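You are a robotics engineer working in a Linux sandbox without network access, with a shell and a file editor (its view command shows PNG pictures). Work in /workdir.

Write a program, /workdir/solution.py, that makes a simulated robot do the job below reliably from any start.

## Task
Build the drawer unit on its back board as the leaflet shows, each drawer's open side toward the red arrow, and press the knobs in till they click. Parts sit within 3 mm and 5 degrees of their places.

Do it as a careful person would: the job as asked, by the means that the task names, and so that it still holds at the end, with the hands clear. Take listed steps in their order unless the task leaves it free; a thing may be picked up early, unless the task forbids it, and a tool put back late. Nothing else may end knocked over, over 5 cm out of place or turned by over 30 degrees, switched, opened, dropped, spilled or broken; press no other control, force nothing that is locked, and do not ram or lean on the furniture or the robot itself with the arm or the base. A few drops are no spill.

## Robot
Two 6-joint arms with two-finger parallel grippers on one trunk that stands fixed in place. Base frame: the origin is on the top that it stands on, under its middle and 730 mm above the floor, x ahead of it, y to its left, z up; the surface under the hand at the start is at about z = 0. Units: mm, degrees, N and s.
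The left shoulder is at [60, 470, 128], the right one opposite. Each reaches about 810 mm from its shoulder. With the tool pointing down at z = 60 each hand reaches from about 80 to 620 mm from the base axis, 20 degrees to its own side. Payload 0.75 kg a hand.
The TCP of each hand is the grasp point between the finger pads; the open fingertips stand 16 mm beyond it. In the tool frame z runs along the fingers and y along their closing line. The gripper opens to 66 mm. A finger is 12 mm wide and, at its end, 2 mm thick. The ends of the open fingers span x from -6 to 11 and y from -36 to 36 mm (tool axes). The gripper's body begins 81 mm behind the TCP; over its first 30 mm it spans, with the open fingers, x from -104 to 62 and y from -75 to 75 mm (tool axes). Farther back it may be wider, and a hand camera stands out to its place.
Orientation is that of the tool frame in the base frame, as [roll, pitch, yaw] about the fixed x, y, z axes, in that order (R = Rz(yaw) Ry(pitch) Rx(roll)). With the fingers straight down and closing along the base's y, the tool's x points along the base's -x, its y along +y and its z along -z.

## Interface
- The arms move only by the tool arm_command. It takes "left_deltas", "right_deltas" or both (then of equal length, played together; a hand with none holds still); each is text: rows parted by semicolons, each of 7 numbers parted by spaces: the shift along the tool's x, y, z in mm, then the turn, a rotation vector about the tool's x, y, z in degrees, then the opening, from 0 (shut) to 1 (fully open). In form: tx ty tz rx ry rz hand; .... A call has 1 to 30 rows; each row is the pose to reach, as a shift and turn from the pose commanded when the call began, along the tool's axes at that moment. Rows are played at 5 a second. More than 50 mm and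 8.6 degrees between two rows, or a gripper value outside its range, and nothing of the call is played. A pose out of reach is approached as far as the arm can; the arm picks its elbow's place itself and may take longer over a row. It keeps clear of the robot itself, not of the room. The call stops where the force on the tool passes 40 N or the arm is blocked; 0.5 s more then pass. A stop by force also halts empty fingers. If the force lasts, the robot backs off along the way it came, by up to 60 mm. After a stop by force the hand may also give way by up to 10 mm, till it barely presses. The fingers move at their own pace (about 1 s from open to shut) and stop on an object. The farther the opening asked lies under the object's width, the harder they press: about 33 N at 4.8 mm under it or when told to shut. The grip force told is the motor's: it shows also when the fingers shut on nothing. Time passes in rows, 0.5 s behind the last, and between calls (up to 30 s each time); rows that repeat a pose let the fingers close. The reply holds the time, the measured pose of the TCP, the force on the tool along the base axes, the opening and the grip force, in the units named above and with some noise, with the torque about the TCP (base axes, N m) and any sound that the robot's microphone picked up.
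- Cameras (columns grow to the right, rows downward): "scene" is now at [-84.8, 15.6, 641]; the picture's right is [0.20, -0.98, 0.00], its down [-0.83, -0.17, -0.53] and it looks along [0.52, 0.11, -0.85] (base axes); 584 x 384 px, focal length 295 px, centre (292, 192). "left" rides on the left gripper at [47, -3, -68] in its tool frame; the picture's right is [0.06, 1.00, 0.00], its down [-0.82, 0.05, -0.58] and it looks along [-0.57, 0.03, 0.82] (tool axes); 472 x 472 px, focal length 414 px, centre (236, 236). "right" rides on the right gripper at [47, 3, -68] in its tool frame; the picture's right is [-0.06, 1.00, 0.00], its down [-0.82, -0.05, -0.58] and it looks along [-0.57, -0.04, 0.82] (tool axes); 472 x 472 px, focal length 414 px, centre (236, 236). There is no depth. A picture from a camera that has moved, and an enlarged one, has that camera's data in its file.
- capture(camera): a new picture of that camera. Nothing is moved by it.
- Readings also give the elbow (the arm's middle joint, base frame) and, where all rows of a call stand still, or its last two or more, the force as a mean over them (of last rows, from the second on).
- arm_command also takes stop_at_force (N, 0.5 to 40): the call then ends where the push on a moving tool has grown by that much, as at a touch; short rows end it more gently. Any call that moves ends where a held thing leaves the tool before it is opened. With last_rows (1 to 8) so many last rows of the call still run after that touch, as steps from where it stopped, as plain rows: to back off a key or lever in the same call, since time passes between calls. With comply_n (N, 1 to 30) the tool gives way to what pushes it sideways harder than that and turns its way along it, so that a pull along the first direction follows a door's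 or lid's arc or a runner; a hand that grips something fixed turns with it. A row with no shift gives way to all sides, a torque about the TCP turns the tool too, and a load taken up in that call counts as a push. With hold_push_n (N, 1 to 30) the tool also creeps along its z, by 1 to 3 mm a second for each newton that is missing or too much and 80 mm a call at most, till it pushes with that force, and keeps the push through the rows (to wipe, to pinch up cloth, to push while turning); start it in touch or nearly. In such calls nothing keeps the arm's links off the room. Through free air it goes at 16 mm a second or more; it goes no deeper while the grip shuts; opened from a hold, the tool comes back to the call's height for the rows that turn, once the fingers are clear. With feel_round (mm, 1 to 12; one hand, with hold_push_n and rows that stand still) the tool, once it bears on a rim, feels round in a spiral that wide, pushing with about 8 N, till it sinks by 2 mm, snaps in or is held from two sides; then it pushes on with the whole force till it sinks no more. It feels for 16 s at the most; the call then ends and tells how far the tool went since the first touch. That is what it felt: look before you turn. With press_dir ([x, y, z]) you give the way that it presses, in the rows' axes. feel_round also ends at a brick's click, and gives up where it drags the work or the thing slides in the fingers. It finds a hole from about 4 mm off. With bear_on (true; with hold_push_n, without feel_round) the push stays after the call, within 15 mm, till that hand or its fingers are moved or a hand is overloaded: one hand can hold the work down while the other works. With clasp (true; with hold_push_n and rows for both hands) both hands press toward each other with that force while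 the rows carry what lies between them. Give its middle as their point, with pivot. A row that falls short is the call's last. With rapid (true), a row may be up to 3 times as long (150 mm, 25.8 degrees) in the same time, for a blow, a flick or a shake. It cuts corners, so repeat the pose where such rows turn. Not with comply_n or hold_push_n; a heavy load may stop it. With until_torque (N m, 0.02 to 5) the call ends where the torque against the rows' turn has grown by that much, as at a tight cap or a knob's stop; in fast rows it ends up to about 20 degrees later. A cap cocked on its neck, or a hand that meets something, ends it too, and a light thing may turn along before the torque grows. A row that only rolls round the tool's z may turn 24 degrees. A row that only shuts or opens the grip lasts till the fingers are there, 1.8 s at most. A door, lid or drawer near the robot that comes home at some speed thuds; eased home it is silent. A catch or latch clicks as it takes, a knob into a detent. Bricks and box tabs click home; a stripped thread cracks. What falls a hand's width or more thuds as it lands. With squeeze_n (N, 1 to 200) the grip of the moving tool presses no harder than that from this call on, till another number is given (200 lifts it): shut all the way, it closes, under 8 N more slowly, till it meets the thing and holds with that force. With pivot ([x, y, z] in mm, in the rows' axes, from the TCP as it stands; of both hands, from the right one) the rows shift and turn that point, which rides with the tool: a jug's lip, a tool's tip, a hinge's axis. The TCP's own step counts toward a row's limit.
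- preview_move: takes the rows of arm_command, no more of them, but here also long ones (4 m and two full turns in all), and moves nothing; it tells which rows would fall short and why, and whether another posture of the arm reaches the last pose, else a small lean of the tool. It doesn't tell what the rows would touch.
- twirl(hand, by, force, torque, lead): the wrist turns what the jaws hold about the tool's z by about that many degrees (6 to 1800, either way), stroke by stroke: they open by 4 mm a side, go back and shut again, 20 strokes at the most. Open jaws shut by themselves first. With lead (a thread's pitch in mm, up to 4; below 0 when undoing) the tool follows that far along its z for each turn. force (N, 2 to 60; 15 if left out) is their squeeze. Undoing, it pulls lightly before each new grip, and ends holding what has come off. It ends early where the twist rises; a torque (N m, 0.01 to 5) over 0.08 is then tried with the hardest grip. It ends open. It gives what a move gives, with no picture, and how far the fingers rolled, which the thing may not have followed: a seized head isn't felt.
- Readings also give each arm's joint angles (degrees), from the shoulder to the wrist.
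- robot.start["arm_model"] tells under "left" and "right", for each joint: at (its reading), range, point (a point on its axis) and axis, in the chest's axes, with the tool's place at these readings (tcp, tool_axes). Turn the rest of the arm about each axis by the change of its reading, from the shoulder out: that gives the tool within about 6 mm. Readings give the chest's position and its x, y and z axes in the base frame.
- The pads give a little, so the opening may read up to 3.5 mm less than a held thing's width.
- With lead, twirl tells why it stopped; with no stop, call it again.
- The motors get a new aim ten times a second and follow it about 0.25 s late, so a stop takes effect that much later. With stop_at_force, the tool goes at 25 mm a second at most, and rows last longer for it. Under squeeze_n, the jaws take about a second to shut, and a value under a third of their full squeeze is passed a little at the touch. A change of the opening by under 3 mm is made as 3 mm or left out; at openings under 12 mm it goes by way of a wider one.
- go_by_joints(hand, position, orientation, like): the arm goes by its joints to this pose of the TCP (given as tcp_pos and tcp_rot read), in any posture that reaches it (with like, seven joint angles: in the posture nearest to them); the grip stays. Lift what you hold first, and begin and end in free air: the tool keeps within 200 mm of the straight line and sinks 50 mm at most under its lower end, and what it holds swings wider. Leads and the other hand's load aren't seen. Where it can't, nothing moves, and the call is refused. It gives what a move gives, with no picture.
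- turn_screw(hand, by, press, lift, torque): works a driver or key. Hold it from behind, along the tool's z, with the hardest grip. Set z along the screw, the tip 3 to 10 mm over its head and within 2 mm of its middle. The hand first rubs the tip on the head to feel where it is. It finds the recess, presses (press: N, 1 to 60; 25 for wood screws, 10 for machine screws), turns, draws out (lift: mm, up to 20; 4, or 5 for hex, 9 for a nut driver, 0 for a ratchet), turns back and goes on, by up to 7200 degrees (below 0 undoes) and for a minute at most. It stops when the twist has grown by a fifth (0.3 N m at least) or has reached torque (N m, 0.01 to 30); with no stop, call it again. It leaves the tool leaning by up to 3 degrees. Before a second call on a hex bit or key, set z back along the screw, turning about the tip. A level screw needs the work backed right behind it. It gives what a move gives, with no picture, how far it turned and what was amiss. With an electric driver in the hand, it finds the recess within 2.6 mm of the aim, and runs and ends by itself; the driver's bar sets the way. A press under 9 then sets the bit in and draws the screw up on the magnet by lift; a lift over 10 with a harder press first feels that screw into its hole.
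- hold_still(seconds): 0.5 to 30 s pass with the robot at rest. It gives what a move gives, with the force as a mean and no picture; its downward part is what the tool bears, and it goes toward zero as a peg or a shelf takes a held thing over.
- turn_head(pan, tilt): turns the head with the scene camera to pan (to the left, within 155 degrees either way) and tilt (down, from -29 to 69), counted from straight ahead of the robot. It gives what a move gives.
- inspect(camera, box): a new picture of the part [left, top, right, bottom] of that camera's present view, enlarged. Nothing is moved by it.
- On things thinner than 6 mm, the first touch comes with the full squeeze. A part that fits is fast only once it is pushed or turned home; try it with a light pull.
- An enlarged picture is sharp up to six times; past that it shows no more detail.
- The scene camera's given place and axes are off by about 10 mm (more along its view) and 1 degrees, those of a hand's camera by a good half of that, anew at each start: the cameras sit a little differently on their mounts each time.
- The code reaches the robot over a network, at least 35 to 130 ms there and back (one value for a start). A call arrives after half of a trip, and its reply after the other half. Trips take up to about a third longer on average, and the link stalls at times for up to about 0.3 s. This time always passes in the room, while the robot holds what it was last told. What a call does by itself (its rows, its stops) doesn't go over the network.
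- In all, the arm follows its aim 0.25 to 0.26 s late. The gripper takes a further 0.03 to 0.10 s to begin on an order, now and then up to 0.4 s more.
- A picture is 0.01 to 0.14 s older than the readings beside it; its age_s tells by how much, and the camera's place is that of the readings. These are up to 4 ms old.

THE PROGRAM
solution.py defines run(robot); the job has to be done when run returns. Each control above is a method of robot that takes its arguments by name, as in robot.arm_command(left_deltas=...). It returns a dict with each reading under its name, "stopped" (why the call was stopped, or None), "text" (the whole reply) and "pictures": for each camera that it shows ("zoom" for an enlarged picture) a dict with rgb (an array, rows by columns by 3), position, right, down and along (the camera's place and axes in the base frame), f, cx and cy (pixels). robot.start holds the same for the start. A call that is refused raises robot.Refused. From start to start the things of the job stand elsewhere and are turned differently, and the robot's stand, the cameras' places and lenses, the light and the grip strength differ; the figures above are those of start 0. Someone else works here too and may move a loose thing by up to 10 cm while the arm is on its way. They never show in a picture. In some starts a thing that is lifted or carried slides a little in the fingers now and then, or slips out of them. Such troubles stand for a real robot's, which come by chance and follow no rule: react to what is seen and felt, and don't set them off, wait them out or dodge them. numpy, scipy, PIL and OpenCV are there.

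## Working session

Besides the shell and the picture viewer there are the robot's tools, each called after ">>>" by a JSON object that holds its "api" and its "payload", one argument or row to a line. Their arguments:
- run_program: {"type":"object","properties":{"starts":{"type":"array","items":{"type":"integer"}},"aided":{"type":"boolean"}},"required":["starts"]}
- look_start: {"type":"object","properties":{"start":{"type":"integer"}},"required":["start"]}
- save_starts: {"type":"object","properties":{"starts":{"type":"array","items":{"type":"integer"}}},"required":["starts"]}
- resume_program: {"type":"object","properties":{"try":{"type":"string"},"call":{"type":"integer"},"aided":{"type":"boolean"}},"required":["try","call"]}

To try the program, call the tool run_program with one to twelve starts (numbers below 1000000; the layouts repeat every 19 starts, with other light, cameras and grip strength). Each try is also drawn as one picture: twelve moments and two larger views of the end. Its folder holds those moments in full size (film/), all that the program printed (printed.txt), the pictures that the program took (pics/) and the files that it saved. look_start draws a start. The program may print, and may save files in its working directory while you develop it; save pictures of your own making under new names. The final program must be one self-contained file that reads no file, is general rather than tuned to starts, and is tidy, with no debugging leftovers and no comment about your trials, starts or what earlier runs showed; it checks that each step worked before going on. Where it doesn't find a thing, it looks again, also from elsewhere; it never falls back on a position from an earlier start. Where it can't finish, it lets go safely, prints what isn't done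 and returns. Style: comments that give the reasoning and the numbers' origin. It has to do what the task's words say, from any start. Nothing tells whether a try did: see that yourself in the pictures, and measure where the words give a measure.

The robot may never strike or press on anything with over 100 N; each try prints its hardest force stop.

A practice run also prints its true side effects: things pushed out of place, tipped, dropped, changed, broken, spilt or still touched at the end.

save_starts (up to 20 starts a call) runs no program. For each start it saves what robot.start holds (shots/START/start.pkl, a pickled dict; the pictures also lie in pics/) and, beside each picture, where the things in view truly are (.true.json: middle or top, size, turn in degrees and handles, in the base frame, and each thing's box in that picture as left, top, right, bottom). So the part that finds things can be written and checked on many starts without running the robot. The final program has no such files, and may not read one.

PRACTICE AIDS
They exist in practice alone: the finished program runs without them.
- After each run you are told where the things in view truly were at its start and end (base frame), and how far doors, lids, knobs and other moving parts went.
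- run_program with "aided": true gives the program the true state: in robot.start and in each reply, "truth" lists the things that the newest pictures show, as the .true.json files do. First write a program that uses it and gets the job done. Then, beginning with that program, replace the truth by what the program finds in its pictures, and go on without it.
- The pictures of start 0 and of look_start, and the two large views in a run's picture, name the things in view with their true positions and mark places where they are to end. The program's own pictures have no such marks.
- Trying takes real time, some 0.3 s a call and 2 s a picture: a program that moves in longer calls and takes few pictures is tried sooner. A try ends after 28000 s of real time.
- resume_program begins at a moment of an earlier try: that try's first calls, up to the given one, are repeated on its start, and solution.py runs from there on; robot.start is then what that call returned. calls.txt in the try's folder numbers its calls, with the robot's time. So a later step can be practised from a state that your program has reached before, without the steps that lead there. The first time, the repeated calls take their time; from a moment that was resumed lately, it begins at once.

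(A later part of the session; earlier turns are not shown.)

```bash
cd /workdir; cat src/g_kinds.py src/h_survey.py
```

```text
# ---------------------------------------------------------------- how each kind of part is held and put in
Grip = namedtuple("Grip", "cost T width opening")       # T: the tool in the part's frame


def grips(point, depth, width, gap, tilts, flips=(0, 180), cost=0.0):
    """Grips across a part's y, the fingertips `depth` beyond a point and open by `gap` on each side.

    Leaning the hand lengthens the arm's reach, but takes room: each degree off the first tilt has a cost.
    """
    return [Grip(cost + 0.4 * abs(tilt - tilts[0]),
                 shift(*point) @ turn(y=tilt) @ turn(z=flip) @ DOWN @ shift(*[0, 0, depth] - PAD),
                 width, min(width + 2 * gap, FULL_OPENING)) for tilt in tilts for flip in flips]


TILTS = (0, 10, -10, 20, -20, 30, -30, 40, -40)


def board_grips(thickness, top, depth, offsets):
    return [grip for x in offsets
            for grip in grips((x, 0, top - depth), 0, thickness, 7, TILTS, cost=0.3 * (abs(x) - abs(offsets[0])))]


# A drawer is held by its front: across its height, deep and with the jaws wide or, in a tight spot, less deep and narrow;
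# else across its width.
DRAWER_TILTS = TILTS + (50, -50, 60, -60)
DRAWER_GRIPS = [grip._replace(T=turn(z=yaw) @ grip.T)
                for yaw, width, depth, gap, cost in ((0, 51, 18, 7.5, 0), (0, 51, 13, 7.5, 6), (0, 51, 13, 4, 12), (90, 61, 13, 2.5, 20))
                for grip in grips((0, 0, FRONT_TOP - depth), 0, width, gap, DRAWER_TILTS, cost=cost)]

# A knob that is held at 45 degrees to its axis can be taken lying and put in standing; the hand's camera is then on
# the side of the head, since the other side of the hand is too bulky to go near the table. The grips across it serve
# only to fetch a knob from a tight spot: by the head, by the peg, or end to end.
KNOB_GRIPS = grips((0, 0, 20), 4.5, 18, 6, (45, 40, 50, 30, 15), (0,))
for gap, cost in ((6, 0), (3, 4)):
    KNOB_GRIPS += grips((0, 0, 20), 5, 18, gap, (90, 75, 105), cost=cost) + grips((0, 0, 2), 5, 8, gap, (90,), cost=cost + 8) \
        + grips((0, 0, 13), 5, KNOB_TOP, gap, (90,), (90, -90), cost + 6)


class Kind:
    """A kind of part that goes straight down into a slot, cell or hole with half a millimetre of play.

    The arm is good to about 1 mm only. So the part is leant until one lower corner leads, that corner is dipped
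    well inside the opening and drawn against its walls, and the part is righted about it while the walls guide it.
    An entry is a list of phases, with a fresh look after each, and a phase is a list of rows. A row is: that corner's
    shift along and across the part (from its place, outward) and its height over the rim; the roll and pitch; how far
    the other end trails across; the push along, across and up in N; where the push acts (1 at the corner, -1 at the
    other end); and the rows of time that the step takes.

    rim, pauses, drops: the heights over its seat at which the part enters, at which it is looked at on its way
    down, and from which it may be left to slide home where the fingers have no room to follow.
    """

    def __init__(self, name, shape, half, rim, entry, grips, pauses=(), drops=(0,), sides=(1, -1), rest=np.eye(4)):
        self.name, self.shape, self.half, self.rim, self.entry = name, shape, half, rim, entry
        self.pauses, self.drops = pauses, drops
        self.corners = [np.array([i * half[0], j * half[1], 0]) for i in (1, -1) for j in sides]
        self.grips = sorted(grips, key=lambda grip: grip.cost)
        self.rest = rest                # how it is set down on the table

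    def step(self, target, corner, along, across, up, roll=0, pitch=0, trail=0, push=(0, 0, 0), where=0, rows=1):
        """The part's pose for an entry row, with the push, its point and the rows."""
        i, j = np.sign(corner[:2])
        T = target @ shift(*(corner + [i * along, j * across, self.rim + up])) \
            @ turn(z=i * j * np.degrees(trail / (2 * self.half[0]))) @ turn(y=i * pitch) @ turn(x=-j * roll) @ shift(*-corner)
        return T, target[:3, :3] @ (np.array(push) * [i, j, 1]), apply(T, corner * [where, 1, 1]), rows

    def level(self, height, push=(0, 0, -1), rows=1):
        """The row that holds the part straight over its seat."""
        return 0, 0, height - self.rim, 0, 0, 0, push, 0, rows

    def height(self, offset):
        """How high the part's highest lower corner is, from its pose as seen from its seat."""
        return max(apply(offset, [corner, -corner])[:, 2].max() for corner in self.corners)

    def fault(self, phase, offset, corner):
        """0 if a phase of the entry has worked; else by how much to shift it along, outward, at the next try."""
        along, across, up = (apply(offset, corner) - corner) * [*np.sign(corner[:2]), 1] - [0, 0, self.rim]
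        if phase < len(self.entry) - 1:
            # The corner has stayed on top of the wall, or has gone down beside the notch and on past it.
            return -1.3 if up > -1.2 else 1.3 if across > 2.2 else 0
        return 0.8 * (self.height(offset) > self.rim - 2.5)        # the other end has stayed on top

    def alike(self, T):
        """The poses that look the same as T. A lying knob may be gripped aslant, to keep one finger off a wall."""
        if self.shape is not KNOB:
            return [T]
        if lean(T) < 45:
            return [T @ turn(z=spin) for spin in range(0, 360, 30)]
        upward = T @ turn(z=np.degrees(np.arctan2(T[2, 1], T[2, 0])))
        return [upward @ turn(z=spin) for spin in (0, 20, -20)]


# Rolled by 12 degrees, a 12 mm board wedges 3.6 mm deep in its groove, with both lower edges under the rim.
GROOVE_ENTRY = [[(-5, -4.5, 4, 12, 4, 0, (0, 0, 0), 1, 3),
                 (-5, -4, -2.5, 12, 4, 0, (0, 0, -1), 1, 3),
                 (-4, 0, -3.5, 10, 4, 0, (0, 1.2, -2), 1, 3),
                 (-3, 0, -4.5, 0, 4, 0, (0, 1.2, -2), 1, 5),
                 (0, 0, -4.5, 0, 3.5, 0, (1, 1.2, -2), 1, 3),
                 (0, 0, -6, 0, 0, 0, (1, 0.8, -2), 1, 5),
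                 (0, 0, -8, 0, 0, 0, (0.3, 0, -4), 0, 3),
                 (0, 0, -8, 0, 0, 0, (0, 0, -4), 0, 2)]]


def notch_entry(half, roll, pitch, out, push):
    """Into two notches, one end after the other; between them the leading end goes `out` and presses by `push`.

    The first touch swivels a long board between the pads, so it is looked at again before the other end goes down.
    """
    # Where it is pushed outward, the corner starts farther in, and is rolled less so as to slide freely in its notch.
    aside, inset, eased, deep = 0.75 * half + 0.3, 1.4 + 0.7 * push, roll - 3 * push, 2.7 + push
    # The corner is dipped without a push, since in free air a newton moves the soft arm by 3 to 4 mm.
    return [[(-inset, -aside, 3, roll, pitch, 0, (0, 0, 0), 1, 2),
             (-inset, -aside, -3, roll, pitch, 0, (0, 0, 0), 1, 4),
             (-1.4, -aside / 2, -deep, roll, pitch, 0, (0.3 * push, 0.2, -0.7), 1, 2),
             (push - 1.4, 0, -deep, eased, pitch, 0, (push, 1, -1), 1, 3)],
            [(out, 0, -deep, eased, pitch * 0.6, aside * 0.7, (push, 0.7, -0.7), 1, 3),
             (out, 0, -2.7, eased, 0.3, aside * 0.7, (push, 0.7, -1), 0.3, 3),
             (out, 0, -2.7, eased, -0.2, 0, (push, 1.3, -1.5), -0.3, 3),
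             (out, 0, -4, 0, 0, 0, (push, 1, -1.5), 0, 6)]
            + [(out / 2, 0, -6, 0, 0, 0, (push, side, -1), -0.4, 3) for side in (-1, 1)]
            + [(0, 0, -9, 0, 0, 0, (0, 0, -0.5), 0, 3)]]


# Leant by 10 degrees both ways, a drawer's other corners stay 3 mm over the rim while the first is drawn to the walls.
CELL_ENTRY = [[(-3, -3, 4, 10, 9, 0, (0, 0, 0), 1, 3),
               (-3, -3, -5.5, 10, 9, 0, (0, 0, 0), 1, 3),
               (0, 0, -5.5, 10, 9, 0, (0.9, 0.9, 0), 1, 4),
               (0, 0, -5.5, 9, 8, 0, (0.9, 0.9, 0), 1, 2),
               (0, 0, -6.5, 0, 0, 0, (0.8, 0.8, -0.5), 1, 7),
               (0.5, 0.5, -11, 0, 0, 0, (0, 0, -0.5), 0, 3)]]

# A hole is countersunk, so a peg finds it by itself from 2 mm off; it is drawn round a small circle to find it from more.
HOLE_ENTRY = [[(0, 0, 2, 0, 0, 0, (0, 0, 0), 0, 3), (0, 0, -3, 0, 0, 0, (0, 0, -1), 0, 3)]
              + [(0, 0, -4, 0, 0, 0, (x, y, -2), 0, 1) for x, y in ((1, 0), (0, 1), (-1, 0), (0, -1), (1, 0))]
              + [(0, 0, -6, 0, 0, 0, (0, 0, -3), 0, 4)]]

# A side board leans outward at a touch, so what goes between the two is shifted by a third of a notch's depth;
# the cross boards stand fast. These lead with their inner edge, since a push outward would tip a side board.
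SIDES = Kind("side board", SIDE_BOARD, (71, 6), GROOVE_DEPTH, GROOVE_ENTRY, board_grips(12, 83, 32, (0, 14, -14, 28, -28, 42, -42)))
CROSSES = Kind("cross board", CROSS_BOARD, (96.5, 6), 83, notch_entry(6, 12, 3.5, 1.2, 0),
               board_grips(12, 83, 32, (0, 20, -20)), (45, 25), (0, 5), sides=(1,))
LONGS = Kind("long divider", LONG_DIVIDER, (96.5, 3), WALL_TOP, notch_entry(3, 15, 3.5, 1.2, 0),
             board_grips(6, 75, 32, (0,)), (40, 20), (0, 8, 16))
# A short divider's slot meets the long one's 37 mm over its seat. It is held over that slot, since a push beside it
# tips the whole frame, and so has to be let go before the fingers come down on the long divider.
SHORTS = Kind("short divider", SHORT_DIVIDER, (54.5, 3), WALL_TOP, notch_entry(3, 15, 5, 0, 0.9),
              board_grips(6, 75, 24, (0,)), (41, 32.5), (27, 31))
# A drawer is let go while the fingers are still clear of its neighbours' fronts, and slides down by itself.
DRAWERS = Kind("drawer", DRAWER, (28.5, 23.5), WALL_TOP, CELL_ENTRY,
               DRAWER_GRIPS, drops=(6, 12, 18, 24))
KNOBS = Kind("knob", KNOB, (3, 3), PEG, HOLE_ENTRY, KNOB_GRIPS, drops=(0, 3), sides=(1,), rest=LYING)

# The back board is drawn over the table by a strip between a groove and its edge, with one finger in the groove.
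BACK_GRIPS = [grip._replace(T=turn(z=yaw) @ grip.T)
              for yaw, inner, outer, aside in ((0, 63.25, 105, 60), (180, 63.25, 80, 60), (90, 105.25, 115, 30), (-90, 105.25, 115, 30))
              for x in (0, aside, -aside)
              for grip in grips((x, (inner + outer) / 2, -5), 0, outer - inner, 3.5, TILTS[:7], cost=0.1 * abs(x))]

# The leaflet's steps 2 to 7. Each place comes with all the ways round in which a part may take it.
Step = namedtuple("Step", "kind places colour", defaults=[None])
CELLS = [("dark" if (column + row) % 2 == 0 else "pale", shift(64 * (column - 1), 27 - 54 * row))
         for row in (0, 1) for column in (0, 1, 2)]
STEPS = [Step(SIDES, [flat(s * SIDE_X, 0, 90 * s, -GROOVE_DEPTH)]) for s in (1, -1)] \
    + [Step(CROSSES, [flat(0, s * CROSS_Y, 90 + 90 * s, -GROOVE_DEPTH)]) for s in (1, -1)] \
    + [Step(LONGS, [flat(0, 0, yaw) for yaw in (0, 180)])] \
    + [Step(SHORTS, [flat(s * DIVIDER_X, 0, yaw) for yaw in (90, -90)]) for s in (1, -1)] \
    + [Step(DRAWERS, [cell], colour) for colour, cell in CELLS] \
    + [Step(KNOBS, KNOBS.alike(cell @ shift(0, HOLE_Y, FRONT_TOP - PEG))) for _, cell in CELLS]


# ---------------------------------------------------------------- knowing what is where
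def region(x, y, z):
    return np.array([[i, j, k] for i in x for j in y for k in z], float)


class Bench(Rig):
    """Finds the things on the table, and finds them again when they have been moved."""

    def __init__(self, robot):
        super().__init__(robot)
        self.unit, self.done = None, []

    def named(self, name):
        return [thing for thing in self.things if thing.name == name]

    def nearest_arm(self, point):
        return min((arm for arm in self.arms if not arm.held), key=lambda arm: np.linalg.norm(point - arm.shoulder))

    def left_over(self, kind, colour=None):
        """How many parts of a kind are still to go in."""
        return sum(step.kind is kind and colour in (None, step.colour) for step in STEPS[len(self.done):])

    def prepare(self):
        self.robot.turn_head(pan=0, tilt=58)
        for arm in self.arms[::-1]:
            self.park(arm)
        self.scene = View(self.robot.capture(camera="scene")["pictures"]["scene"])
        self.find_back_board()
        self.find_fixtures()
        self.find_drawers()
        strip = self.named("strip")[0].T[:3, 3]
        drawers = np.mean([each.T[:3, 3] for each in self.named("drawer")] + [strip] * 3, axis=0)
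        self.learn(self.right, [drawers + [0, 0, 30], strip + [0, -60, 0]])
        self.learn(self.left, [apply(self.unit.T, [0, 12, 0]), self.named("cross board")[0].T[:3, 3] + [40, 0, 50]])
        if self.missing_drawers():
            self.survey()

    def find_back_board(self):
        """Finds the back board, and by its known size the scene camera's true height and lean."""
        for T in search(self.scene, BACK_BOARD, flat(290, 50, 0, BACK_THICK), (240, 380), np.arange(0, 360, 6), 7, count=3):
            view = self.scene_view(apply(T, BACK_BOARD.corners()), margin=12)
            T = settle(view, BACK_BOARD, T, reaches=(16, 12, 8, 5))[1]
            fit = Fit([(view, BACK_BOARD, lambda x: (view.T @ from_step(x), T), ())], [10, 10, 20, 1.5, 1.5, 1.5],
                      (10, 7, 4, 2.5, 1.5))
            note('back board', fit.share, T[:2, 3], heading(T), fit.x)
            if fit.share > 0.75:
                self.scene.T = view.T @ from_step(fit.x)
                self.unit = Thing("unit", BACK_BOARD, T)
                self.things.append(self.unit)
                return
        raise Trouble("the back board isn't to be seen")

    def find_fixtures(self):
        for name, shape, T, reach in (("rack", RACK, shift(330, 330), (150, 270)),
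                                      ("leaflet", LEAFLET, shift(520, 50) @ LEAFLET_LEAN, (90, 280)),
                                      ("tray", TRAY, shift(330, -420), (120, 220)),
                                      ("strip", STRIP, shift(330, -250), (120, 220))):
            poses = search(self.scene, shape, T, reach, np.arange(-9, 9.1, 1.5), 4, count=3, apart=15)
            share, T = best_of(self.scene, shape, poses)
            if share > 0.5 and name != "leaflet":
                share, T = settle(self.scene_view(apply(T, shape.corners()), margin=6), shape, T)
            note(name, share, T[:2, 3], heading(T))
            if share > 0.5 and name == "rack":
                self.things += [Thing(name, RAILS, T)] + [Thing(*board, T @ place) for board, place in zip(RACK_ORDER, RACK_PLACES)]
            elif share > 0.5:
                self.things.append(Thing(name, shape, T))

    def look_from(self, arm, point, turned, height):
        """Brings a hand's camera over a point; gives whether there is room and reach for that."""
        tool = self.looking_at(arm, point, turned, height)
        q = arm.reach(tool)
        if q is None or arm.stretch(tool) > FULL_STRETCH - 10 or self.room(arm, q, FULL_OPENING) < 25:
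            return False
        self.park(self.other(arm))
        arm.aim_opening = FULL_OPENING
        self.travel(arm, tool)
        return True

    def learn(self, arm, points):
        """Calibrates an arm: it looks at the first point from three sides, and once at each further one."""
        for point, wanted in zip(points, range(3, 9)):
            for turned in (0, 60, -60, 30, -30, 90, -90):
                if len(arm.sightings) < wanted and self.look_from(arm, point, turned, 200):
                    self.sight(arm)
        if len(arm.sightings) < 2:
            raise Trouble("the %s hand's camera doesn't find the things" % arm.side)

    def find_again(self, thing):
        """Looks for a thing where it was, and up to 12 cm round there; gives whether it was found."""
        others = self.besides(thing)
        share, T = settle(self.scene_view(thing.corners, margin=8), thing.shape, thing.T, others, (10, 7, 4, 2.5, 1.5))
        if share < 0.7:
            view = self.scene_view(thing.corners, margin=60)
            found = best_of(view, thing.shape, search(view, thing.shape, thing.T, (120, 120), np.arange(-60, 61, 4), 4, 3, 12))[1]
            if found is not None:
                view = self.scene_view(apply(found, thing.shape.corners()), margin=8)
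                share, T = max((share, T), settle(view, thing.shape, found, others, (8, 5, 3, 1.5)), key=lambda fit: fit[0])
        note('again', thing.name, share, to_step(inv(thing.T) @ T))
        if share > 0.55:
            thing.T = T
        return share > 0.55

    def missing_drawers(self):
        return self.left_over(DRAWERS) - len(self.named("drawer")) - any(arm.held and arm.held.shape is DRAWER for arm in self.arms)

    def find_drawers(self):
        """The whole table first; while some are missing, its quarters, enlarged more, and then through the hands' cameras."""
        self.things = self.besides(*self.named("drawer"))
        quarters = [(x, y) for x in ((-20, 310), (230, 570)) for y in ((-330, 30), (-50, 300))]
        for x, y in [((-20, 570), (-250, 250))] + quarters:
            if self.missing_drawers() > 0:
                view = self.scene_view(region(x, y, (0, 90)))
                self.things += find_drawers(view, list(self.things), self.missing_drawers(), self.scene_view)
        for point in region((150, 300, 450), (-170, 0, 170), [FRONT_TOP]):
            arm = self.nearest_arm(point)
            if self.missing_drawers() > 0 and arm.sightings and any(self.look_from(arm, point, 0, height) for height in (260, 200)):
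                view = self.hand_view(arm)
                self.things += find_drawers(view, self.things + arm.blinds, self.missing_drawers(), lambda points: view)
        # Where one colour is complete, those whose colour isn't clear have the other.
        for colour, rest in (("dark", "pale"), ("pale", "dark")):
            if sum(each.colour == colour for each in self.named("drawer")) == self.left_over(DRAWERS, colour):
                for each in self.named("drawer"):
                    each.colour = each.colour or rest
        note('drawers', [(d.T[:2, 3].round(), round(heading(d.T)), d.colour) for d in self.named("drawer")])

    def find_knobs(self):
        """The scene camera shows where there is brass; a hand's camera, from near by, how each knob lies."""
        self.things = self.besides(*self.named("knob"))
        for arm in self.arms:
            self.park(arm)
        strip, points = self.named("strip")[0].T, []
        for corners in (apply(strip, region((-150, 190), (-120, 30), (0, 30))), region((40, 560), (-350, 400), (0, 30))):
            view = self.scene_view(corners)
            least = 60 * (view.f / 750) ** 2        # a quarter of a knob's head
            points += [view.on_level(middle, 15) for middle, _, _ in blobs(brass(cv2.GaussianBlur(view.rgb, (0, 0), 0.7)), least)]
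        points += list(apply(strip, [[x, -35, 15] for x in (-110, 0, 110)]))
        note('brass', np.round(points)[:, :2].tolist())
        looked = []
        for point in points:
            if len(self.named("knob")) >= self.left_over(KNOBS):
                break
            if any(inside(point, each, 3) for each in self.things if each.name in ("tray", "unit", "knob")) \
                    or any(np.linalg.norm(point - each) < 25 for each in looked):
                continue
            looked.append(point)
            arm = self.nearest_arm(point)
            if any(self.look_from(arm, point, turned, height) for height in (90, 170) for turned in (0, 90, -90)):
                for knob in find_knobs(self.hand_view(arm), self.besides(*self.named("knob")), arm.blinds):
                    if all(np.linalg.norm(apply(knob.T, [0, 0, 20]) - apply(each.T, [0, 0, 20])) > 15 for each in self.named("knob")):
                        note('  knob', knob.T[:3, 3], knob.T[:3, 2], knob.share)
                        self.things.append(knob)

    def survey(self):
        """Looks at all that may have been moved."""
        for arm in self.arms:
            self.park(arm)
        if not self.find_again(self.unit):
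            raise Trouble("the unit isn't to be seen")
        for thing in list(self.things):
            if thing.name.endswith(("board", "divider")) and not self.find_again(thing):
                self.things.remove(thing)
        if self.left_over(DRAWERS):
            self.find_drawers()
        self.things = self.besides(*self.named("knob"))
```

```bash
cd /workdir; cat src/i_plan.py
```

```text
# ---------------------------------------------------------------- choosing the arm, the grip and the way
Way = namedtuple("Way", "cost arm thing T grip spot", defaults=[None] * 5)      # T: the thing's pose that the grip is for


# Where the wrist is, in the unit's frame, as the side boards, the cross boards and the short dividers enter.
WORK_WRISTS = np.array([[s * x, t * y, z] for x, y, z in ((SIDE_X, 0, 270), (0, CROSS_Y, 350), (DIVIDER_X, 26, 350))
                        for s in (1, -1) for t in (1, -1)])


def cheapest(ways):
    return min(ways, key=lambda way: way[0])


def drawn_back(tool, by=48.0):
    return tool @ shift(z=-by)


class Planner(Bench):
    def effort(self, arm, tools, opening):
        """How awkward the worst of some tool poses is: near full stretch, or near things. Infinite if one is impossible."""
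        if not all(arm.in_range(tool) for tool in tools):
            return np.inf
        worst = 0.0
        for tool in tools:
            q = arm.reach(tool)
            room = -1 if q is None or abs(q[5]) > 160 or abs(q[4]) < 15 else self.room(arm, q, opening)
            if room < 1:
                return np.inf
            worst = max(worst, 0.4 * max(0, arm.stretch(tool) - 540) + 4 * max(0, 5 - room))
        return worst

    def lifted(self, arm, shape, T, grip):
        """The tool pose that holds a thing over T, clear of all on the table; leant toward the arm if its reach needs it."""
        top = max(thing.corners[:, 2].max() for thing in self.things if thing.name not in ("pole", "leaflet"))
        axis = unit(np.cross(UP, arm.shoulder - T[:3, 3]))
        for tilt in range(0, 26, 5):
            leant = pose(T[:3, 3], (turn(*axis * tilt) @ T)[:3, :3])
            tool = shift(z=max(0.0, top + 26 - apply(leant, shape.corners())[:, 2].min())) @ leant @ grip
            if arm.stretch(tool) < FULL_STRETCH - 20:
                break
        return tool

    def pick_effort(self, arm, kind, T, grip):
        """The effort to take a thing up at T, or to set it down there."""
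        effort = self.effort(arm, [T @ grip.T, drawn_back(T @ grip.T)], grip.opening)
        return effort if effort == np.inf else max(effort, self.effort(arm, [self.lifted(arm, kind.shape, T, grip.T)], grip.width))

    def put_ways(self, arm, step, grip):
        """The effort, place, leading corner and height of letting go of each way to put in a part that is held so."""
        kind, ways = step.kind, [(np.inf, None, None, None)]
        for place in step.places:
            target, end = self.unit.T @ place, (np.inf, None)
            for drop in kind.drops:
                last, cost = shift(z=drop) @ target @ grip.T, 0.7 * (drop - kind.drops[0])
                if cost < end[0]:
                    end = cheapest([end, (cost + self.effort(arm, [last, drawn_back(last)], grip.width + 8), drop)])
            for corner in kind.corners[:1 if kind is KNOBS else 4] if end[0] < np.inf else ():
                poses = [kind.step(target, corner, *row)[0] for phase in kind.entry for row in phase]
                if all(arm.in_range(T @ grip.T) for T in poses):
                    tools = [poses[0] @ grip.T, self.lifted(arm, kind.shape, poses[0], grip.T), shift(z=kind.rim) @ target @ grip.T]
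                    # The end that is farther from the fingers leads best: it gives way and so doesn't wedge.
                    cost = 2 * (np.sign(corner[0]) * grip.T[0, 3] > 15)
                    # A drawer is drawn against a divider rather than against a side board, which would lean.
                    cost += 10 * (kind is DRAWERS and abs(apply(place, corner)[0]) > 2 * DIVIDER_X)
                    ways.append((end[0] + cost + self.effort(arm, tools, grip.width), place, corner, end[1]))
        return sorted(ways, key=lambda way: way[0])

    def best_grip(self, arm, kind, T, onward, limit=np.inf):
        """The cheapest way to take up a part at T, if any costs under the limit; onward(k) is the effort of the rest."""
        best = Way(limit)
        for k, grip in enumerate(kind.grips):
            poses = [each for each in kind.alike(T) if arm.stretch(each @ grip.T) < FULL_STRETCH] if grip.cost < best.cost else []
            cost = grip.cost + onward(k) if poses else np.inf
            for each in poses:
                if cost < best.cost:
                    best = cheapest([best, Way(cost + self.pick_effort(arm, kind, each, grip), arm, None, each, grip)])
        return best

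    def strain(self, T):
        """By how many mm the left wrist, upright over the places of a unit at T, is beyond its easy range."""
        arm = self.left
        wrists = apply(inv(arm.base) @ T, WORK_WRISTS) - arm.points[1]
        inward = np.radians(WAIST_LIMIT - 5 + arm.offsets[0])
        return max(0.0, -(wrists[:, :2] @ [np.sin(inward), np.cos(inward)]).min(), np.linalg.norm(wrists, axis=1).max() - 565)

    def better_place(self):
        """The way to draw the back board to where the left arm, which alone reaches the rack, can work all over it."""
        T, others, cloud = self.unit.T, self.besides(self.unit), BACK_BOARD.cloud()
        room = min(20, clearance(apply(T, cloud), others) - 1)
        # A move that the task would not even call out of place, under 5 cm and 30 degrees, is preferred.
        moves = sorted((self.strain(slid(T, x, y, yaw)) + 0.15 * np.hypot(x, y) + 0.3 * abs(yaw) + 30 * (np.hypot(x, y) > 45), x, y, yaw)
                       for x in range(-120, 121, 10) for y in range(-120, 121, 10) for yaw in range(-24, 25, 8))
        for cost, *move in moves:
            if cost > self.strain(T) - 12:
                return Way(np.inf)
            if all(clearance(apply(slid(T, *np.multiply(move, part)), cloud), others) > min(room, 20 * part) for part in (1, 0.75, 0.5, 0.25)):
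                spot, best = slid(T, *move), Way(np.inf)
                for arm, grip in ((arm, grip) for grip in BACK_GRIPS for arm in self.arms):
                    # The board follows best where it is drawn from in front, as a cart is.
                    cost = grip.cost - 10 * unit(spot[:2, 3] - T[:2, 3]) @ unit((T @ grip.T)[:2, 3] - T[:2, 3])
                    for self.unit.T in (T, spot) if cost < best.cost else ():
                        tool = self.unit.T @ grip.T
                        cost += self.effort(arm, [tool, drawn_back(tool)], grip.opening)
                    self.unit.T = T
                    best = cheapest([best, Way(cost, arm, self.unit, T, grip, spot)])
                if best.arm:
                    return best
        return Way(np.inf)

    def spots(self, kind, thing):
        """Ways to set a thing down on a free part of the table, those that both arms reach best first."""
        radius = np.ptp(kind.shape.corners(), axis=0)[0] / 2 + 14
        disc = np.array([[r * np.cos(a), r * np.sin(a), 8] for a in np.arange(12) * np.pi / 6 for r in (radius, radius / 2)])
        spots = [np.array([x, y, 0]) for x in range(110, 480, 35) for y in range(-245, 260, 35)]
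        spots.sort(key=lambda spot: max(np.linalg.norm(spot - arm.shoulder) for arm in self.arms))
        others = self.besides(thing)
        return [flat(*spot[:2], yaw) @ kind.rest for spot in spots if clearance(spot + disc, others) > 15
                for yaw in range(0, 360, 30)]

    def plan(self, step, things):
        """The cheapest way to bring one of the things to a step's place. With a spot, it is first set down there."""
        kind = step.kind

        @lru_cache(maxsize=None)
        def put(arm, k):
            return self.put_ways(arm, step, kind.grips[k])[0][0]

        def straight(T, limit):
            best = Way(limit)
            for arm in self.arms:
                best = cheapest([best, self.best_grip(arm, kind, T, lambda k: put(arm, k), best.cost)])
            return best

        best = Way(np.inf)
        for thing in things:
            best = cheapest([best, straight(thing.T, best.cost)._replace(thing=thing)])
        # Setting a thing down on the way is worth it only where the straight way is very awkward.
        detour = 35
        if kind in (DRAWERS, KNOBS) and best.cost > detour:
            firsts = [self.best_grip(arm, kind, thing.T, lambda k: 0)._replace(thing=thing) for thing in things for arm in self.arms]
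            for first in sorted(firsts, key=lambda way: way.cost):
                for count, spot in enumerate(self.spots(kind, first.thing) if detour + first.cost < best.cost else ()):
                    if best.cost < detour + first.cost + count / 12:        # the longer the search, the less it asks
                        break
                    later = straight(spot, best.cost - detour - first.cost)
                    if later.arm:
                        way = self.best_grip(first.arm, kind, first.thing.T, lambda k: detour + later.cost
                                             + self.pick_effort(first.arm, kind, spot, kind.grips[k]), best.cost)
                        best = cheapest([best, way._replace(thing=first.thing, spot=spot)])
                if best.spot is not None:
                    break
        return best
```

```bash
cd /workdir; cat src/j_job.py
```

```text
# ---------------------------------------------------------------- doing the job
UNIT_SLACK = (1.5, 1.5, 0, 0, 0, 0.6)       # the back board lies loose, and creeps a little under the work
KNOB_FORCES = (10, 14, 17)                  # with the joints' friction, 19 N read as 40 N, at which the robot stops
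IN_PLACE = (1, 1, 4, 2, 2, 1)               # how far a part that has gone in may be from its seat


class Job(Planner):
    def __init__(self, robot):
        super().__init__(robot)
        self.taken = None                   # the way by which the thing in the hand was taken
        self.left_at = None                 # the arm and the place where that part may have been let go

    # ---- taking and letting go
    def seize(self, kind, way):
        """Shuts the fingers on a thing; gives where it was in the tool's frame just before."""
        arm, thing, grip = way.arm, way.thing, way.grip
        thing.T, arm.aim_opening = way.T, grip.opening
        self.park(self.other(arm))
        self.travel(arm, drawn_back(thing.T @ grip.T))
        if not self.measure(arm, [(thing, self.slack(kind, thing))], scene=False, trials=self.nudged(thing.T)):
            raise Trouble("a %s isn't where it was" % thing.name)
        tool = thing.T @ grip.T
        self.move(arm, drawn_back(tool, 26), tool, pace=0.4)
        note('  at grip', to_step(inv(tool) @ arm.tool))
        if (inv(tool) @ arm.tool)[2, 3] < -5:
            raise Trouble("the fingers landed on something")
        between = inv(arm.tool) @ thing.T
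        self.grip(arm, 0)
        note('  width', arm.opening)
        self.taken = way
        if not self.holds(arm):
            raise Trouble("the fingers didn't close on the %s" % thing.name)
        return between

    def take(self, kind, way):
        arm, thing, grip = way.arm, way.thing, way.grip
        between = self.seize(kind, way)
        # The pads centre the thing between them and square it to them; its place along them stays.
        step = to_step(between @ grip.T) * [1, 0, 1, 0, 1, 0]
        arm.held = Thing(thing.name, thing.shape, from_step(step) @ inv(grip.T))
        arm.held.colour = thing.colour
        self.things.remove(thing)
        self.move(arm, shift(z=22) @ arm.tool, pace=0.3, settle=False)
        self.move(arm, self.lifted(arm, thing.shape, way.T, grip.T), pace=0.8)
        self.see_load(arm)

    def see_load(self, arm):
        if not self.holds(arm) or not self.measure(arm, scene=arm.held.shape is not KNOB):
            raise Trouble("the %s isn't in the hand as it should be" % arm.held.name)

    @staticmethod
    def slack(kind, thing):
        """How far a thing that waits may be from where it was last seen."""
        if kind is KNOBS:
            return (4, 4, 0, 0, 0, 0) if lean(thing.T) < 45 else (1, 5, 5, 10, 3, 0)
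        return UNIT_SLACK if thing.name == "unit" else (8, 8, 0, 0, 0, 8) if kind is DRAWERS else (1.5, 1, 1, 1.5, 0, 0.5)

    @staticmethod
    def nudged(T):
        return [slid(T, x, y, yaw) for x in range(-12, 13, 2) for y in range(-12, 13, 2) for yaw in range(-12, 13, 4)]

    def holds(self, arm):
        return -4 < arm.opening - self.taken.grip.width < 2        # the pads give by up to 3.5 mm

    def let_go(self, arm):
        self.grip(arm, min(self.taken.grip.width + 9, FULL_OPENING), rows=4)
        arm.held = None
        self.move(arm, drawn_back(arm.tool), pace=0.5)

    def set_down(self, arm, spot):
        thing = Thing(arm.held.name, arm.held.shape, spot)
        thing.colour = arm.held.colour
        self.travel(arm, self.lifted(arm, thing.shape, spot, inv(arm.held.T)), settle=False)
        self.move(arm, shift(z=25) @ spot @ inv(arm.held.T), pace=0.8)
        self.measure(arm, scene=False)
        tool = spot @ inv(arm.held.T)
        self.press(arm, [(shift(z=4) @ tool, [0, 0, 0], spot[:3, 3], 5), (tool, [0, 0, -1.5], spot[:3, 3], 4),
                         (tool, [0, 0, -1.5], spot[:3, 3], 2)])
        note('  set down', to_step(inv(spot) @ arm.load.T))
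        if arm.load.T[2, 3] > spot[2, 3] + 6:
            raise Trouble("something is in the way where the %s was to be set down" % thing.name)
        thing.T = shift(*(arm.load.T[:2, 3] - spot[:2, 3])) @ spot
        self.let_go(arm)
        self.things.append(thing)

    def draw_near(self):
        """Draws the back board to a better place, if the arm has trouble reaching it."""
        for _ in range(3):
            way = self.better_place()
            note('draw', self.strain(self.unit.T), way.cost, way.arm and (way.arm.side, to_step(inv(way.T) @ way.spot), way.grip.width, way.grip.T[:3, 3]))
            if not way.arm:
                return
            self.seize(None, way)
            self.move(way.arm, way.spot @ inv(self.unit.T) @ way.arm.tool, pace=0.15)
            self.unit.T = way.spot
            self.let_go(way.arm)
            self.survey()

    def fetch(self, step):
        """Takes up a part for a step, so that it can go in from that grip."""
        kind = step.kind
        for _ in range(3):
            if kind is KNOBS and not self.named("knob"):
                self.find_knobs()
            things = [thing for thing in self.named(kind.name) if thing.colour == step.colour]
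            way = self.plan(step, things)
            note('plan', kind.name, step.colour, way.cost, way.arm and (way.arm.side, way.thing.T[:3, 3], round(180 - lean(way.T @ way.grip.T)),
                 way.grip.width, way.spot is not None and way.spot[:3, 3]), 't', self.robot.t, 'call', self.robot.n)
            if not way.arm:
                raise Trouble("no %s is %s" % (kind.name, "within reach" if things else "to be seen"))
            self.take(kind, way)
            if way.spot is None:
                return
            self.set_down(way.arm, way.spot)
        raise Trouble("the %s can't be brought within reach" % kind.name)

    # ---- putting a part in
    def offset(self, arm, place):
        """The held part's pose as seen from its seat."""
        return inv(self.unit.T @ place) @ arm.load.T

    def play(self, arm, kind, place, corner, rows):
        """Takes the held part through some entry rows and looks where it has got to."""
        steps = [kind.step(self.unit.T @ place, corner, *row) for row in rows]
        self.press(arm, [(T @ inv(arm.held.T), *rest) for T, *rest in steps])
        note('  played', to_step(self.offset(arm, place)), arm.force)
        self.check(arm, pressed=True)
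        note('  off', to_step(self.offset(arm, place)))
        return self.offset(arm, place)

    def check(self, arm, pressed=False):
        if not self.holds(arm) or not self.measure(arm, [(self.unit, UNIT_SLACK)], pressed=pressed):
            raise Trouble("the unit or the held part isn't where it should be")

    def withdraw(self, arm, kind, place):
        """Draws the held part out, and back over where it was taken: from there the scene camera sees it and the unit."""
        self.move(arm, shift(z=max(0.0, kind.rim - self.offset(arm, place)[2, 3]) + 10) @ arm.tool, pace=0.25, settle=False)
        self.move(arm, self.lifted(arm, kind.shape, arm.load.T, inv(arm.held.T)), pace=0.7, settle=False)
        self.travel(arm, self.lifted(arm, kind.shape, self.taken.T, self.taken.grip.T))
        self.see_load(arm)

    def insert(self, arm, step):
        kind, place, corner = step.kind, None, None
        for attempt in range(6):
            if kind in (CROSSES, LONGS):
                self.straighten()
            ways = [way for way in self.put_ways(arm, step, self.taken.grip._replace(T=inv(arm.held.T))) if way[0] < np.inf]
            note('insert', kind.name, [(round(way[0]), way[3]) for way in ways][:4], 't', self.robot.t)
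            if not ways:
                raise Trouble("the %s can't be brought to its place" % kind.name)
            # Each corner leads twice; the second try makes up for what went wrong in the first.
            ways = [way for way in ways if way[1] is place] or [way for way in ways if way[1] is ways[0][1]]
            if attempt % 2 == 0:
                ways, nudges = [way for way in ways if way[2] is not corner] or ways, np.zeros(len(kind.entry))
            else:
                ways = [way for way in ways if way[2] is corner] or ways
            _, place, corner, drop = ways[0]

            def first():
                return kind.step(self.unit.T @ place, corner, *kind.entry[0][0])[0]

            self.travel(arm, self.lifted(arm, kind.shape, first(), inv(arm.held.T)))
            self.check(arm)
            if np.linalg.norm(arm.load.T[:3, 3] - first()[:3, 3]) > 18:
                self.move(arm, shift(z=8) @ first() @ inv(arm.held.T), pace=0.6)
                self.check(arm)
            self.left_at, self.clicked = (arm, place), False
            for phase, rows in enumerate(kind.entry):
                offset = self.play(arm, kind, place, corner, [(along + nudges[phase], *rest) for along, *rest in rows])
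                fault = kind.fault(phase, offset, corner)
                nudges[phase] += fault
                if fault:
                    note('  FAULT', phase, float(fault))
                    break
            if not fault and kind is KNOBS:
                self.bear_down(arm, arm.tool, arm.load.T[:3, 3], KNOB_FORCES[:2])
            if not fault and (kind is KNOBS or self.lower(arm, kind, place, corner, drop)):
                self.let_go(arm)
                return
            self.withdraw(arm, kind, place)
        raise Trouble("the %s doesn't go in" % kind.name)

    def lower(self, arm, kind, place, corner, drop):
        """Lowers a part that has entered; gives whether it went all the way."""
        end, catches, sweeps = kind.rim - 9, 0, 0
        for goal in (*kind.pauses, drop):
            while kind.height(self.offset(arm, place)) > goal + 2.3:
                step = to_step(self.offset(arm, place))
                height, caught = step[2], kind.height(self.offset(arm, place)) > end + 3
                astray = kind in (CROSSES, LONGS) and (not sweeps or self.beside_notch(place, step))
                catches, sweeps = catches + (caught and not astray), sweeps + astray
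                if catches > 3 or sweeps > 3:
                    return False
                if not astray:
                    # The walls hold the part in line more finely than a picture shows: where it is now, it is right.
                    # Only the side boards don't, since they give way.
                    step *= [kind in (CROSSES, LONGS), 0, 1] + [height > kind.rim - 20] * 3
                    arm.held.T = inv(arm.tool) @ self.unit.T @ place @ from_step(step)
                rows = [kind.level(height + 1.5 * caught, (0, 0, 0), 2)]
                if astray:
                    # Swung slowly to and fro, an end that rubs on a side board beside its notch drops into it.
                    end, swing = height - (10 if sweeps == 1 else 3), 1.5 + sweeps
                    rows += [(-0.4 * step[0] * np.sign(corner[0]), trail / 2, h - kind.rim, 0, 0, trail, (0, 0, 0), 0, count)
                             for h, trail, count in zip(np.linspace(height, end, 5), (0, swing, -swing, swing / 2), (2, 4, 8, 6))]
                elif caught or goal > 0 and height < goal + 11:
                    # On a ledge the load soon holds the part fast. So there it sinks by only a millimetre while it is
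                    # pushed once round in a circle.
                    end = max(goal, height - 5) if caught else goal
                    rows += [kind.level(h, (1.1 * np.cos(2 * np.pi * h), 1.1 * np.sin(2 * np.pi * h), 0))
                             for h in np.arange(height + 1.5 * caught, end + 1, -1 / 8)]
                else:
                    end = goal      # the last 12 mm go slowly, since that is where a board meets its groove's rim
                    rows += [kind.level(goal + 12, (0, 0, 0), int((height - goal) / 8))] * int(height > goal + 16)
                self.play(arm, kind, place, corner, rows + [kind.level(end, (0, 0, -0.5 - 2 * (end == 0)), count) for count in (4, 2)])
        return True

    def beside_notch(self, place, step):
        """Whether an end of the held part reaches less than a fifth of the 3.5 mm into its notch."""
        along = step[0] * place[0, 0] * np.array([1, -1])
        depths = 3.5 + along - np.radians(self.leans()) * (step[2] + place[2, 3] + GROOVE_DEPTH)
        note('  depths', depths)
        return depths.min() < 0.7

    # ---- seeing that it is home
    def over(self, point):
        """The arm and the tool pose to press on a point: leant a little, so that one known corner of the fingers bears."""
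        ways = []
        for arm in self.arms:
            x, y, _ = point - arm.shoulder
            for tilt, turned in ((tilt, turned) for tilt in (8, 16, 24, 32, 40) for turned in (0, 60, -60, 110, -110)):
                tool = flat(*point[:2], np.degrees(np.arctan2(y, x)) + turned, point[2]) @ turn(y=-tilt) @ DOWN @ shift(*-FRONT_TIP)
                cost = 0.3 * tilt + 0.05 * abs(turned) + 0.02 * np.linalg.norm(point - arm.tool[:3, 3])
                ways.append((cost + self.effort(arm, [shift(z=h) @ tool for h in (5, 50)], 0), arm, tool))
        effort, arm, tool = cheapest(ways)
        if effort == np.inf:
            raise Trouble("no hand can press there")
        self.park(self.other(arm))
        return arm, tool

    def bear_down(self, arm, tool, point, forces):
        """Presses down with one force after the other, until something clicks."""
        steps = [(tool, [0, 0, -force], point, rows) for force in forces for rows in (4, 2)]
        for k in range(0, len(steps), 2):
            if not self.clicked:
                self.press(arm, steps[k:k + 2])
                note('  pressed', steps[k][1], arm.tool[:3, 3] - tool[:3, 3], arm.force, self.clicked)
        self.send(arm, [arm.aim_for(arm.q)] * 3)

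    def push(self, point, forces):
        """Presses with the shut fingertips on a point of the unit's frame, harder and harder until something clicks."""
        arm, tool = self.over(apply(self.unit.T, point))
        tool = inv(self.unit.T) @ tool
        arm.aim_opening = 0
        self.travel(arm, shift(z=25) @ self.unit.T @ tool)
        if not self.measure(arm, [(self.unit, UNIT_SLACK)]):
            raise Trouble("the unit isn't where it should be")
        tool, point = self.unit.T @ tool, apply(self.unit.T, point)
        self.press(arm, [(shift(z=4) @ tool, [0, 0, 0], point, 5), (tool, [0, 0, -2], point, 4)])
        self.bear_down(arm, tool, point, forces)
        self.move(arm, shift(z=40) @ tool, pace=0.5)
        return arm

    def seat(self, step):
        """Looks at the part that was let go in its place, and presses it home if it isn't."""
        kind, (arm, place) = step.kind, self.left_at
        top = kind.shape.corners()[:, 2].max() + (kind is KNOBS)
        for attempt in range(4):
            part = Thing(kind.name, kind.shape, self.unit.T @ place)
            if np.linalg.norm(arm.tool[:3, 3] - apply(part.T, [0, 0, top])) > 110:
                arm, tool = self.over(apply(part.T, [0, 0, top]))
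                self.travel(arm, shift(z=50) @ tool)
            trials = [shift(z=z) @ part.T for z in np.arange(0, kind.rim, 1.5)]
            found = self.measure(arm, [(self.unit, UNIT_SLACK), (part, IN_PLACE)], trials=trials)
            offset = inv(self.unit.T @ place) @ part.T
            note('  seat', found, to_step(offset), self.clicked)
            if not found or np.linalg.norm(offset[:2, 3]) > 3:
                self.left_at = None
                raise Trouble("the %s isn't in its place" % kind.name)
            if kind.height(offset) < 2.5 and (kind is not KNOBS or self.clicked):
                self.done.append((kind, place))
                self.unit.shape = self.assembly()
                self.left_at = None
                return
            arm = self.push(apply(place, [0, 0, top + max(0, offset[2, 3])]), KNOB_FORCES if kind is KNOBS else (3, 6))
        raise Trouble("the %s doesn't go home" % kind.name)

    def assembly(self, without=None):
        """The shape of the back board with the parts that are in."""
        shape = Shape().add(BACK_BOARD)
        for kind, place in self.done:
            if place is not without:
                shape.add(kind.shape, place)
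        return shape

    def leans(self):
        """By how much each side board leans outward; 0 where it is hidden."""
        view, found = self.scene_view(self.unit.corners, margin=8), []
        for _, place in self.done[:2]:
            seat = self.unit.T @ place
            others = [Thing("unit", self.assembly(place), self.unit.T)] + [part for arm in self.arms for part in arm.blinds] \
                + [arm.load for arm in self.arms if arm.held]
            fit = max((Fit([(view, SIDE_BOARD, lambda x: (view.T, seat @ turn(x=x[0])), others)], [5], (4, 2.5, 1.5), [start])
                       for start in (0, 3, 6, 9, -4)), key=lambda fit: fit.merit)
            note('  lean', fit.x, fit.hits, fit.expected)
            found.append(fit.x[0] * (fit.share > 0.7 and fit.hits[0] > 30))
        return np.array(found)

    def straighten(self):
        """Pushes upright each side board that leans; pushed over by more than 4 degrees, one wedges in its groove.

        It is pushed at its upper edge by the face of the board in the hand, or else by the side of the shut fingers.
        """
        for _ in range(4):
            leans, holder = self.leans(), self.holder()
            worst = abs(leans).argmax()
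            if abs(leans[worst]) < 2:
                return
            seat, out, ways = self.unit.T @ self.done[worst][1], -np.sign(leans[worst]), []
            if holder:
                half, tools = holder.held.shape.corners()[:, 1].max(), [turn(z=yaw) @ inv(holder.held.T) for yaw in (0, 180)]
            else:
                half, tools = 7.5, [grip.T for grip in grips((0, 0, 0), 0, 0, 0, TILTS)]        # a finger, 12 mm behind its end
            for arm, tool, x in product([holder] if holder else self.arms, tools, (0, 35, -35)):
                near, far = (seat @ shift(x, out * (6 + half + gap), 83 - 12) @ tool for gap in (0, 6 + 1.5 * abs(leans[worst])))
                cost = self.effort(arm, [far, shift(z=40) @ far], arm.opening * bool(holder)) + 0.4 * (180 - lean(far)) + 0.1 * abs(x)
                if cost < np.inf and arm.in_range(near) and self.room(arm, arm.reach(far), 0, arm.held) > 2:
                    ways.append((cost, arm, near, far))
            if not ways:
                break
            _, arm, near, far = cheapest(ways)
            note('straighten', leans, arm.side)
            self.park(self.other(arm))
            arm.aim_opening = 0
            self.travel(arm, shift(z=40) @ far)
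            self.measure(arm, [(self.unit, UNIT_SLACK)])
            self.move(arm, far, pace=0.4)
            # Once a cross board is in, there is something to push against.
            force = -out * seat[:3, 1] * (1.0 if len(self.done) > 2 else 0.0)
            self.press(arm, [(near, force, apply(near, PAD), rows) for rows in (7, 3)])
            self.move(arm, far, shift(z=40) @ far, pace=0.4)
            self.park(arm)
        raise Trouble("a side board doesn't stay upright")

    # ---- the whole
    def holder(self):
        return next((arm for arm in self.arms if arm.held), None)

    def recover(self):
        """After a trouble: frees the hands, takes them out of the way and looks at everything afresh."""
        for arm in self.arms:
            if arm.held and not self.holds(arm):
                arm.held = None
            if arm.held:
                self.left_at = None
                if arm.load.corners[:, 2].min() < 130 and arm.tool[2, 3] < 200:
                    self.move(arm, self.lifted(arm, arm.held.shape, arm.load.T, inv(arm.held.T)), pace=0.3)
            elif arm.tool[2, 3] < 150:
                self.grip(arm, min(arm.opening + 9, FULL_OPENING), rows=4)
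                self.move(arm, drawn_back(arm.tool), pace=0.4)
        self.survey()

    def do(self, step):
        for attempt in range(5):
            try:
                if attempt:
                    self.recover()
                if not self.left_at:
                    if not self.holder():
                        if not self.done:
                            self.draw_near()
                        self.fetch(step)
                    self.insert(self.holder(), step)
                self.seat(step)
                return
            except Trouble as trouble:
                note('TROUBLE', trouble, 't', self.robot.t, 'call', self.robot.n)

        raise Trouble("a %s could not be put in" % step.kind.name)
```

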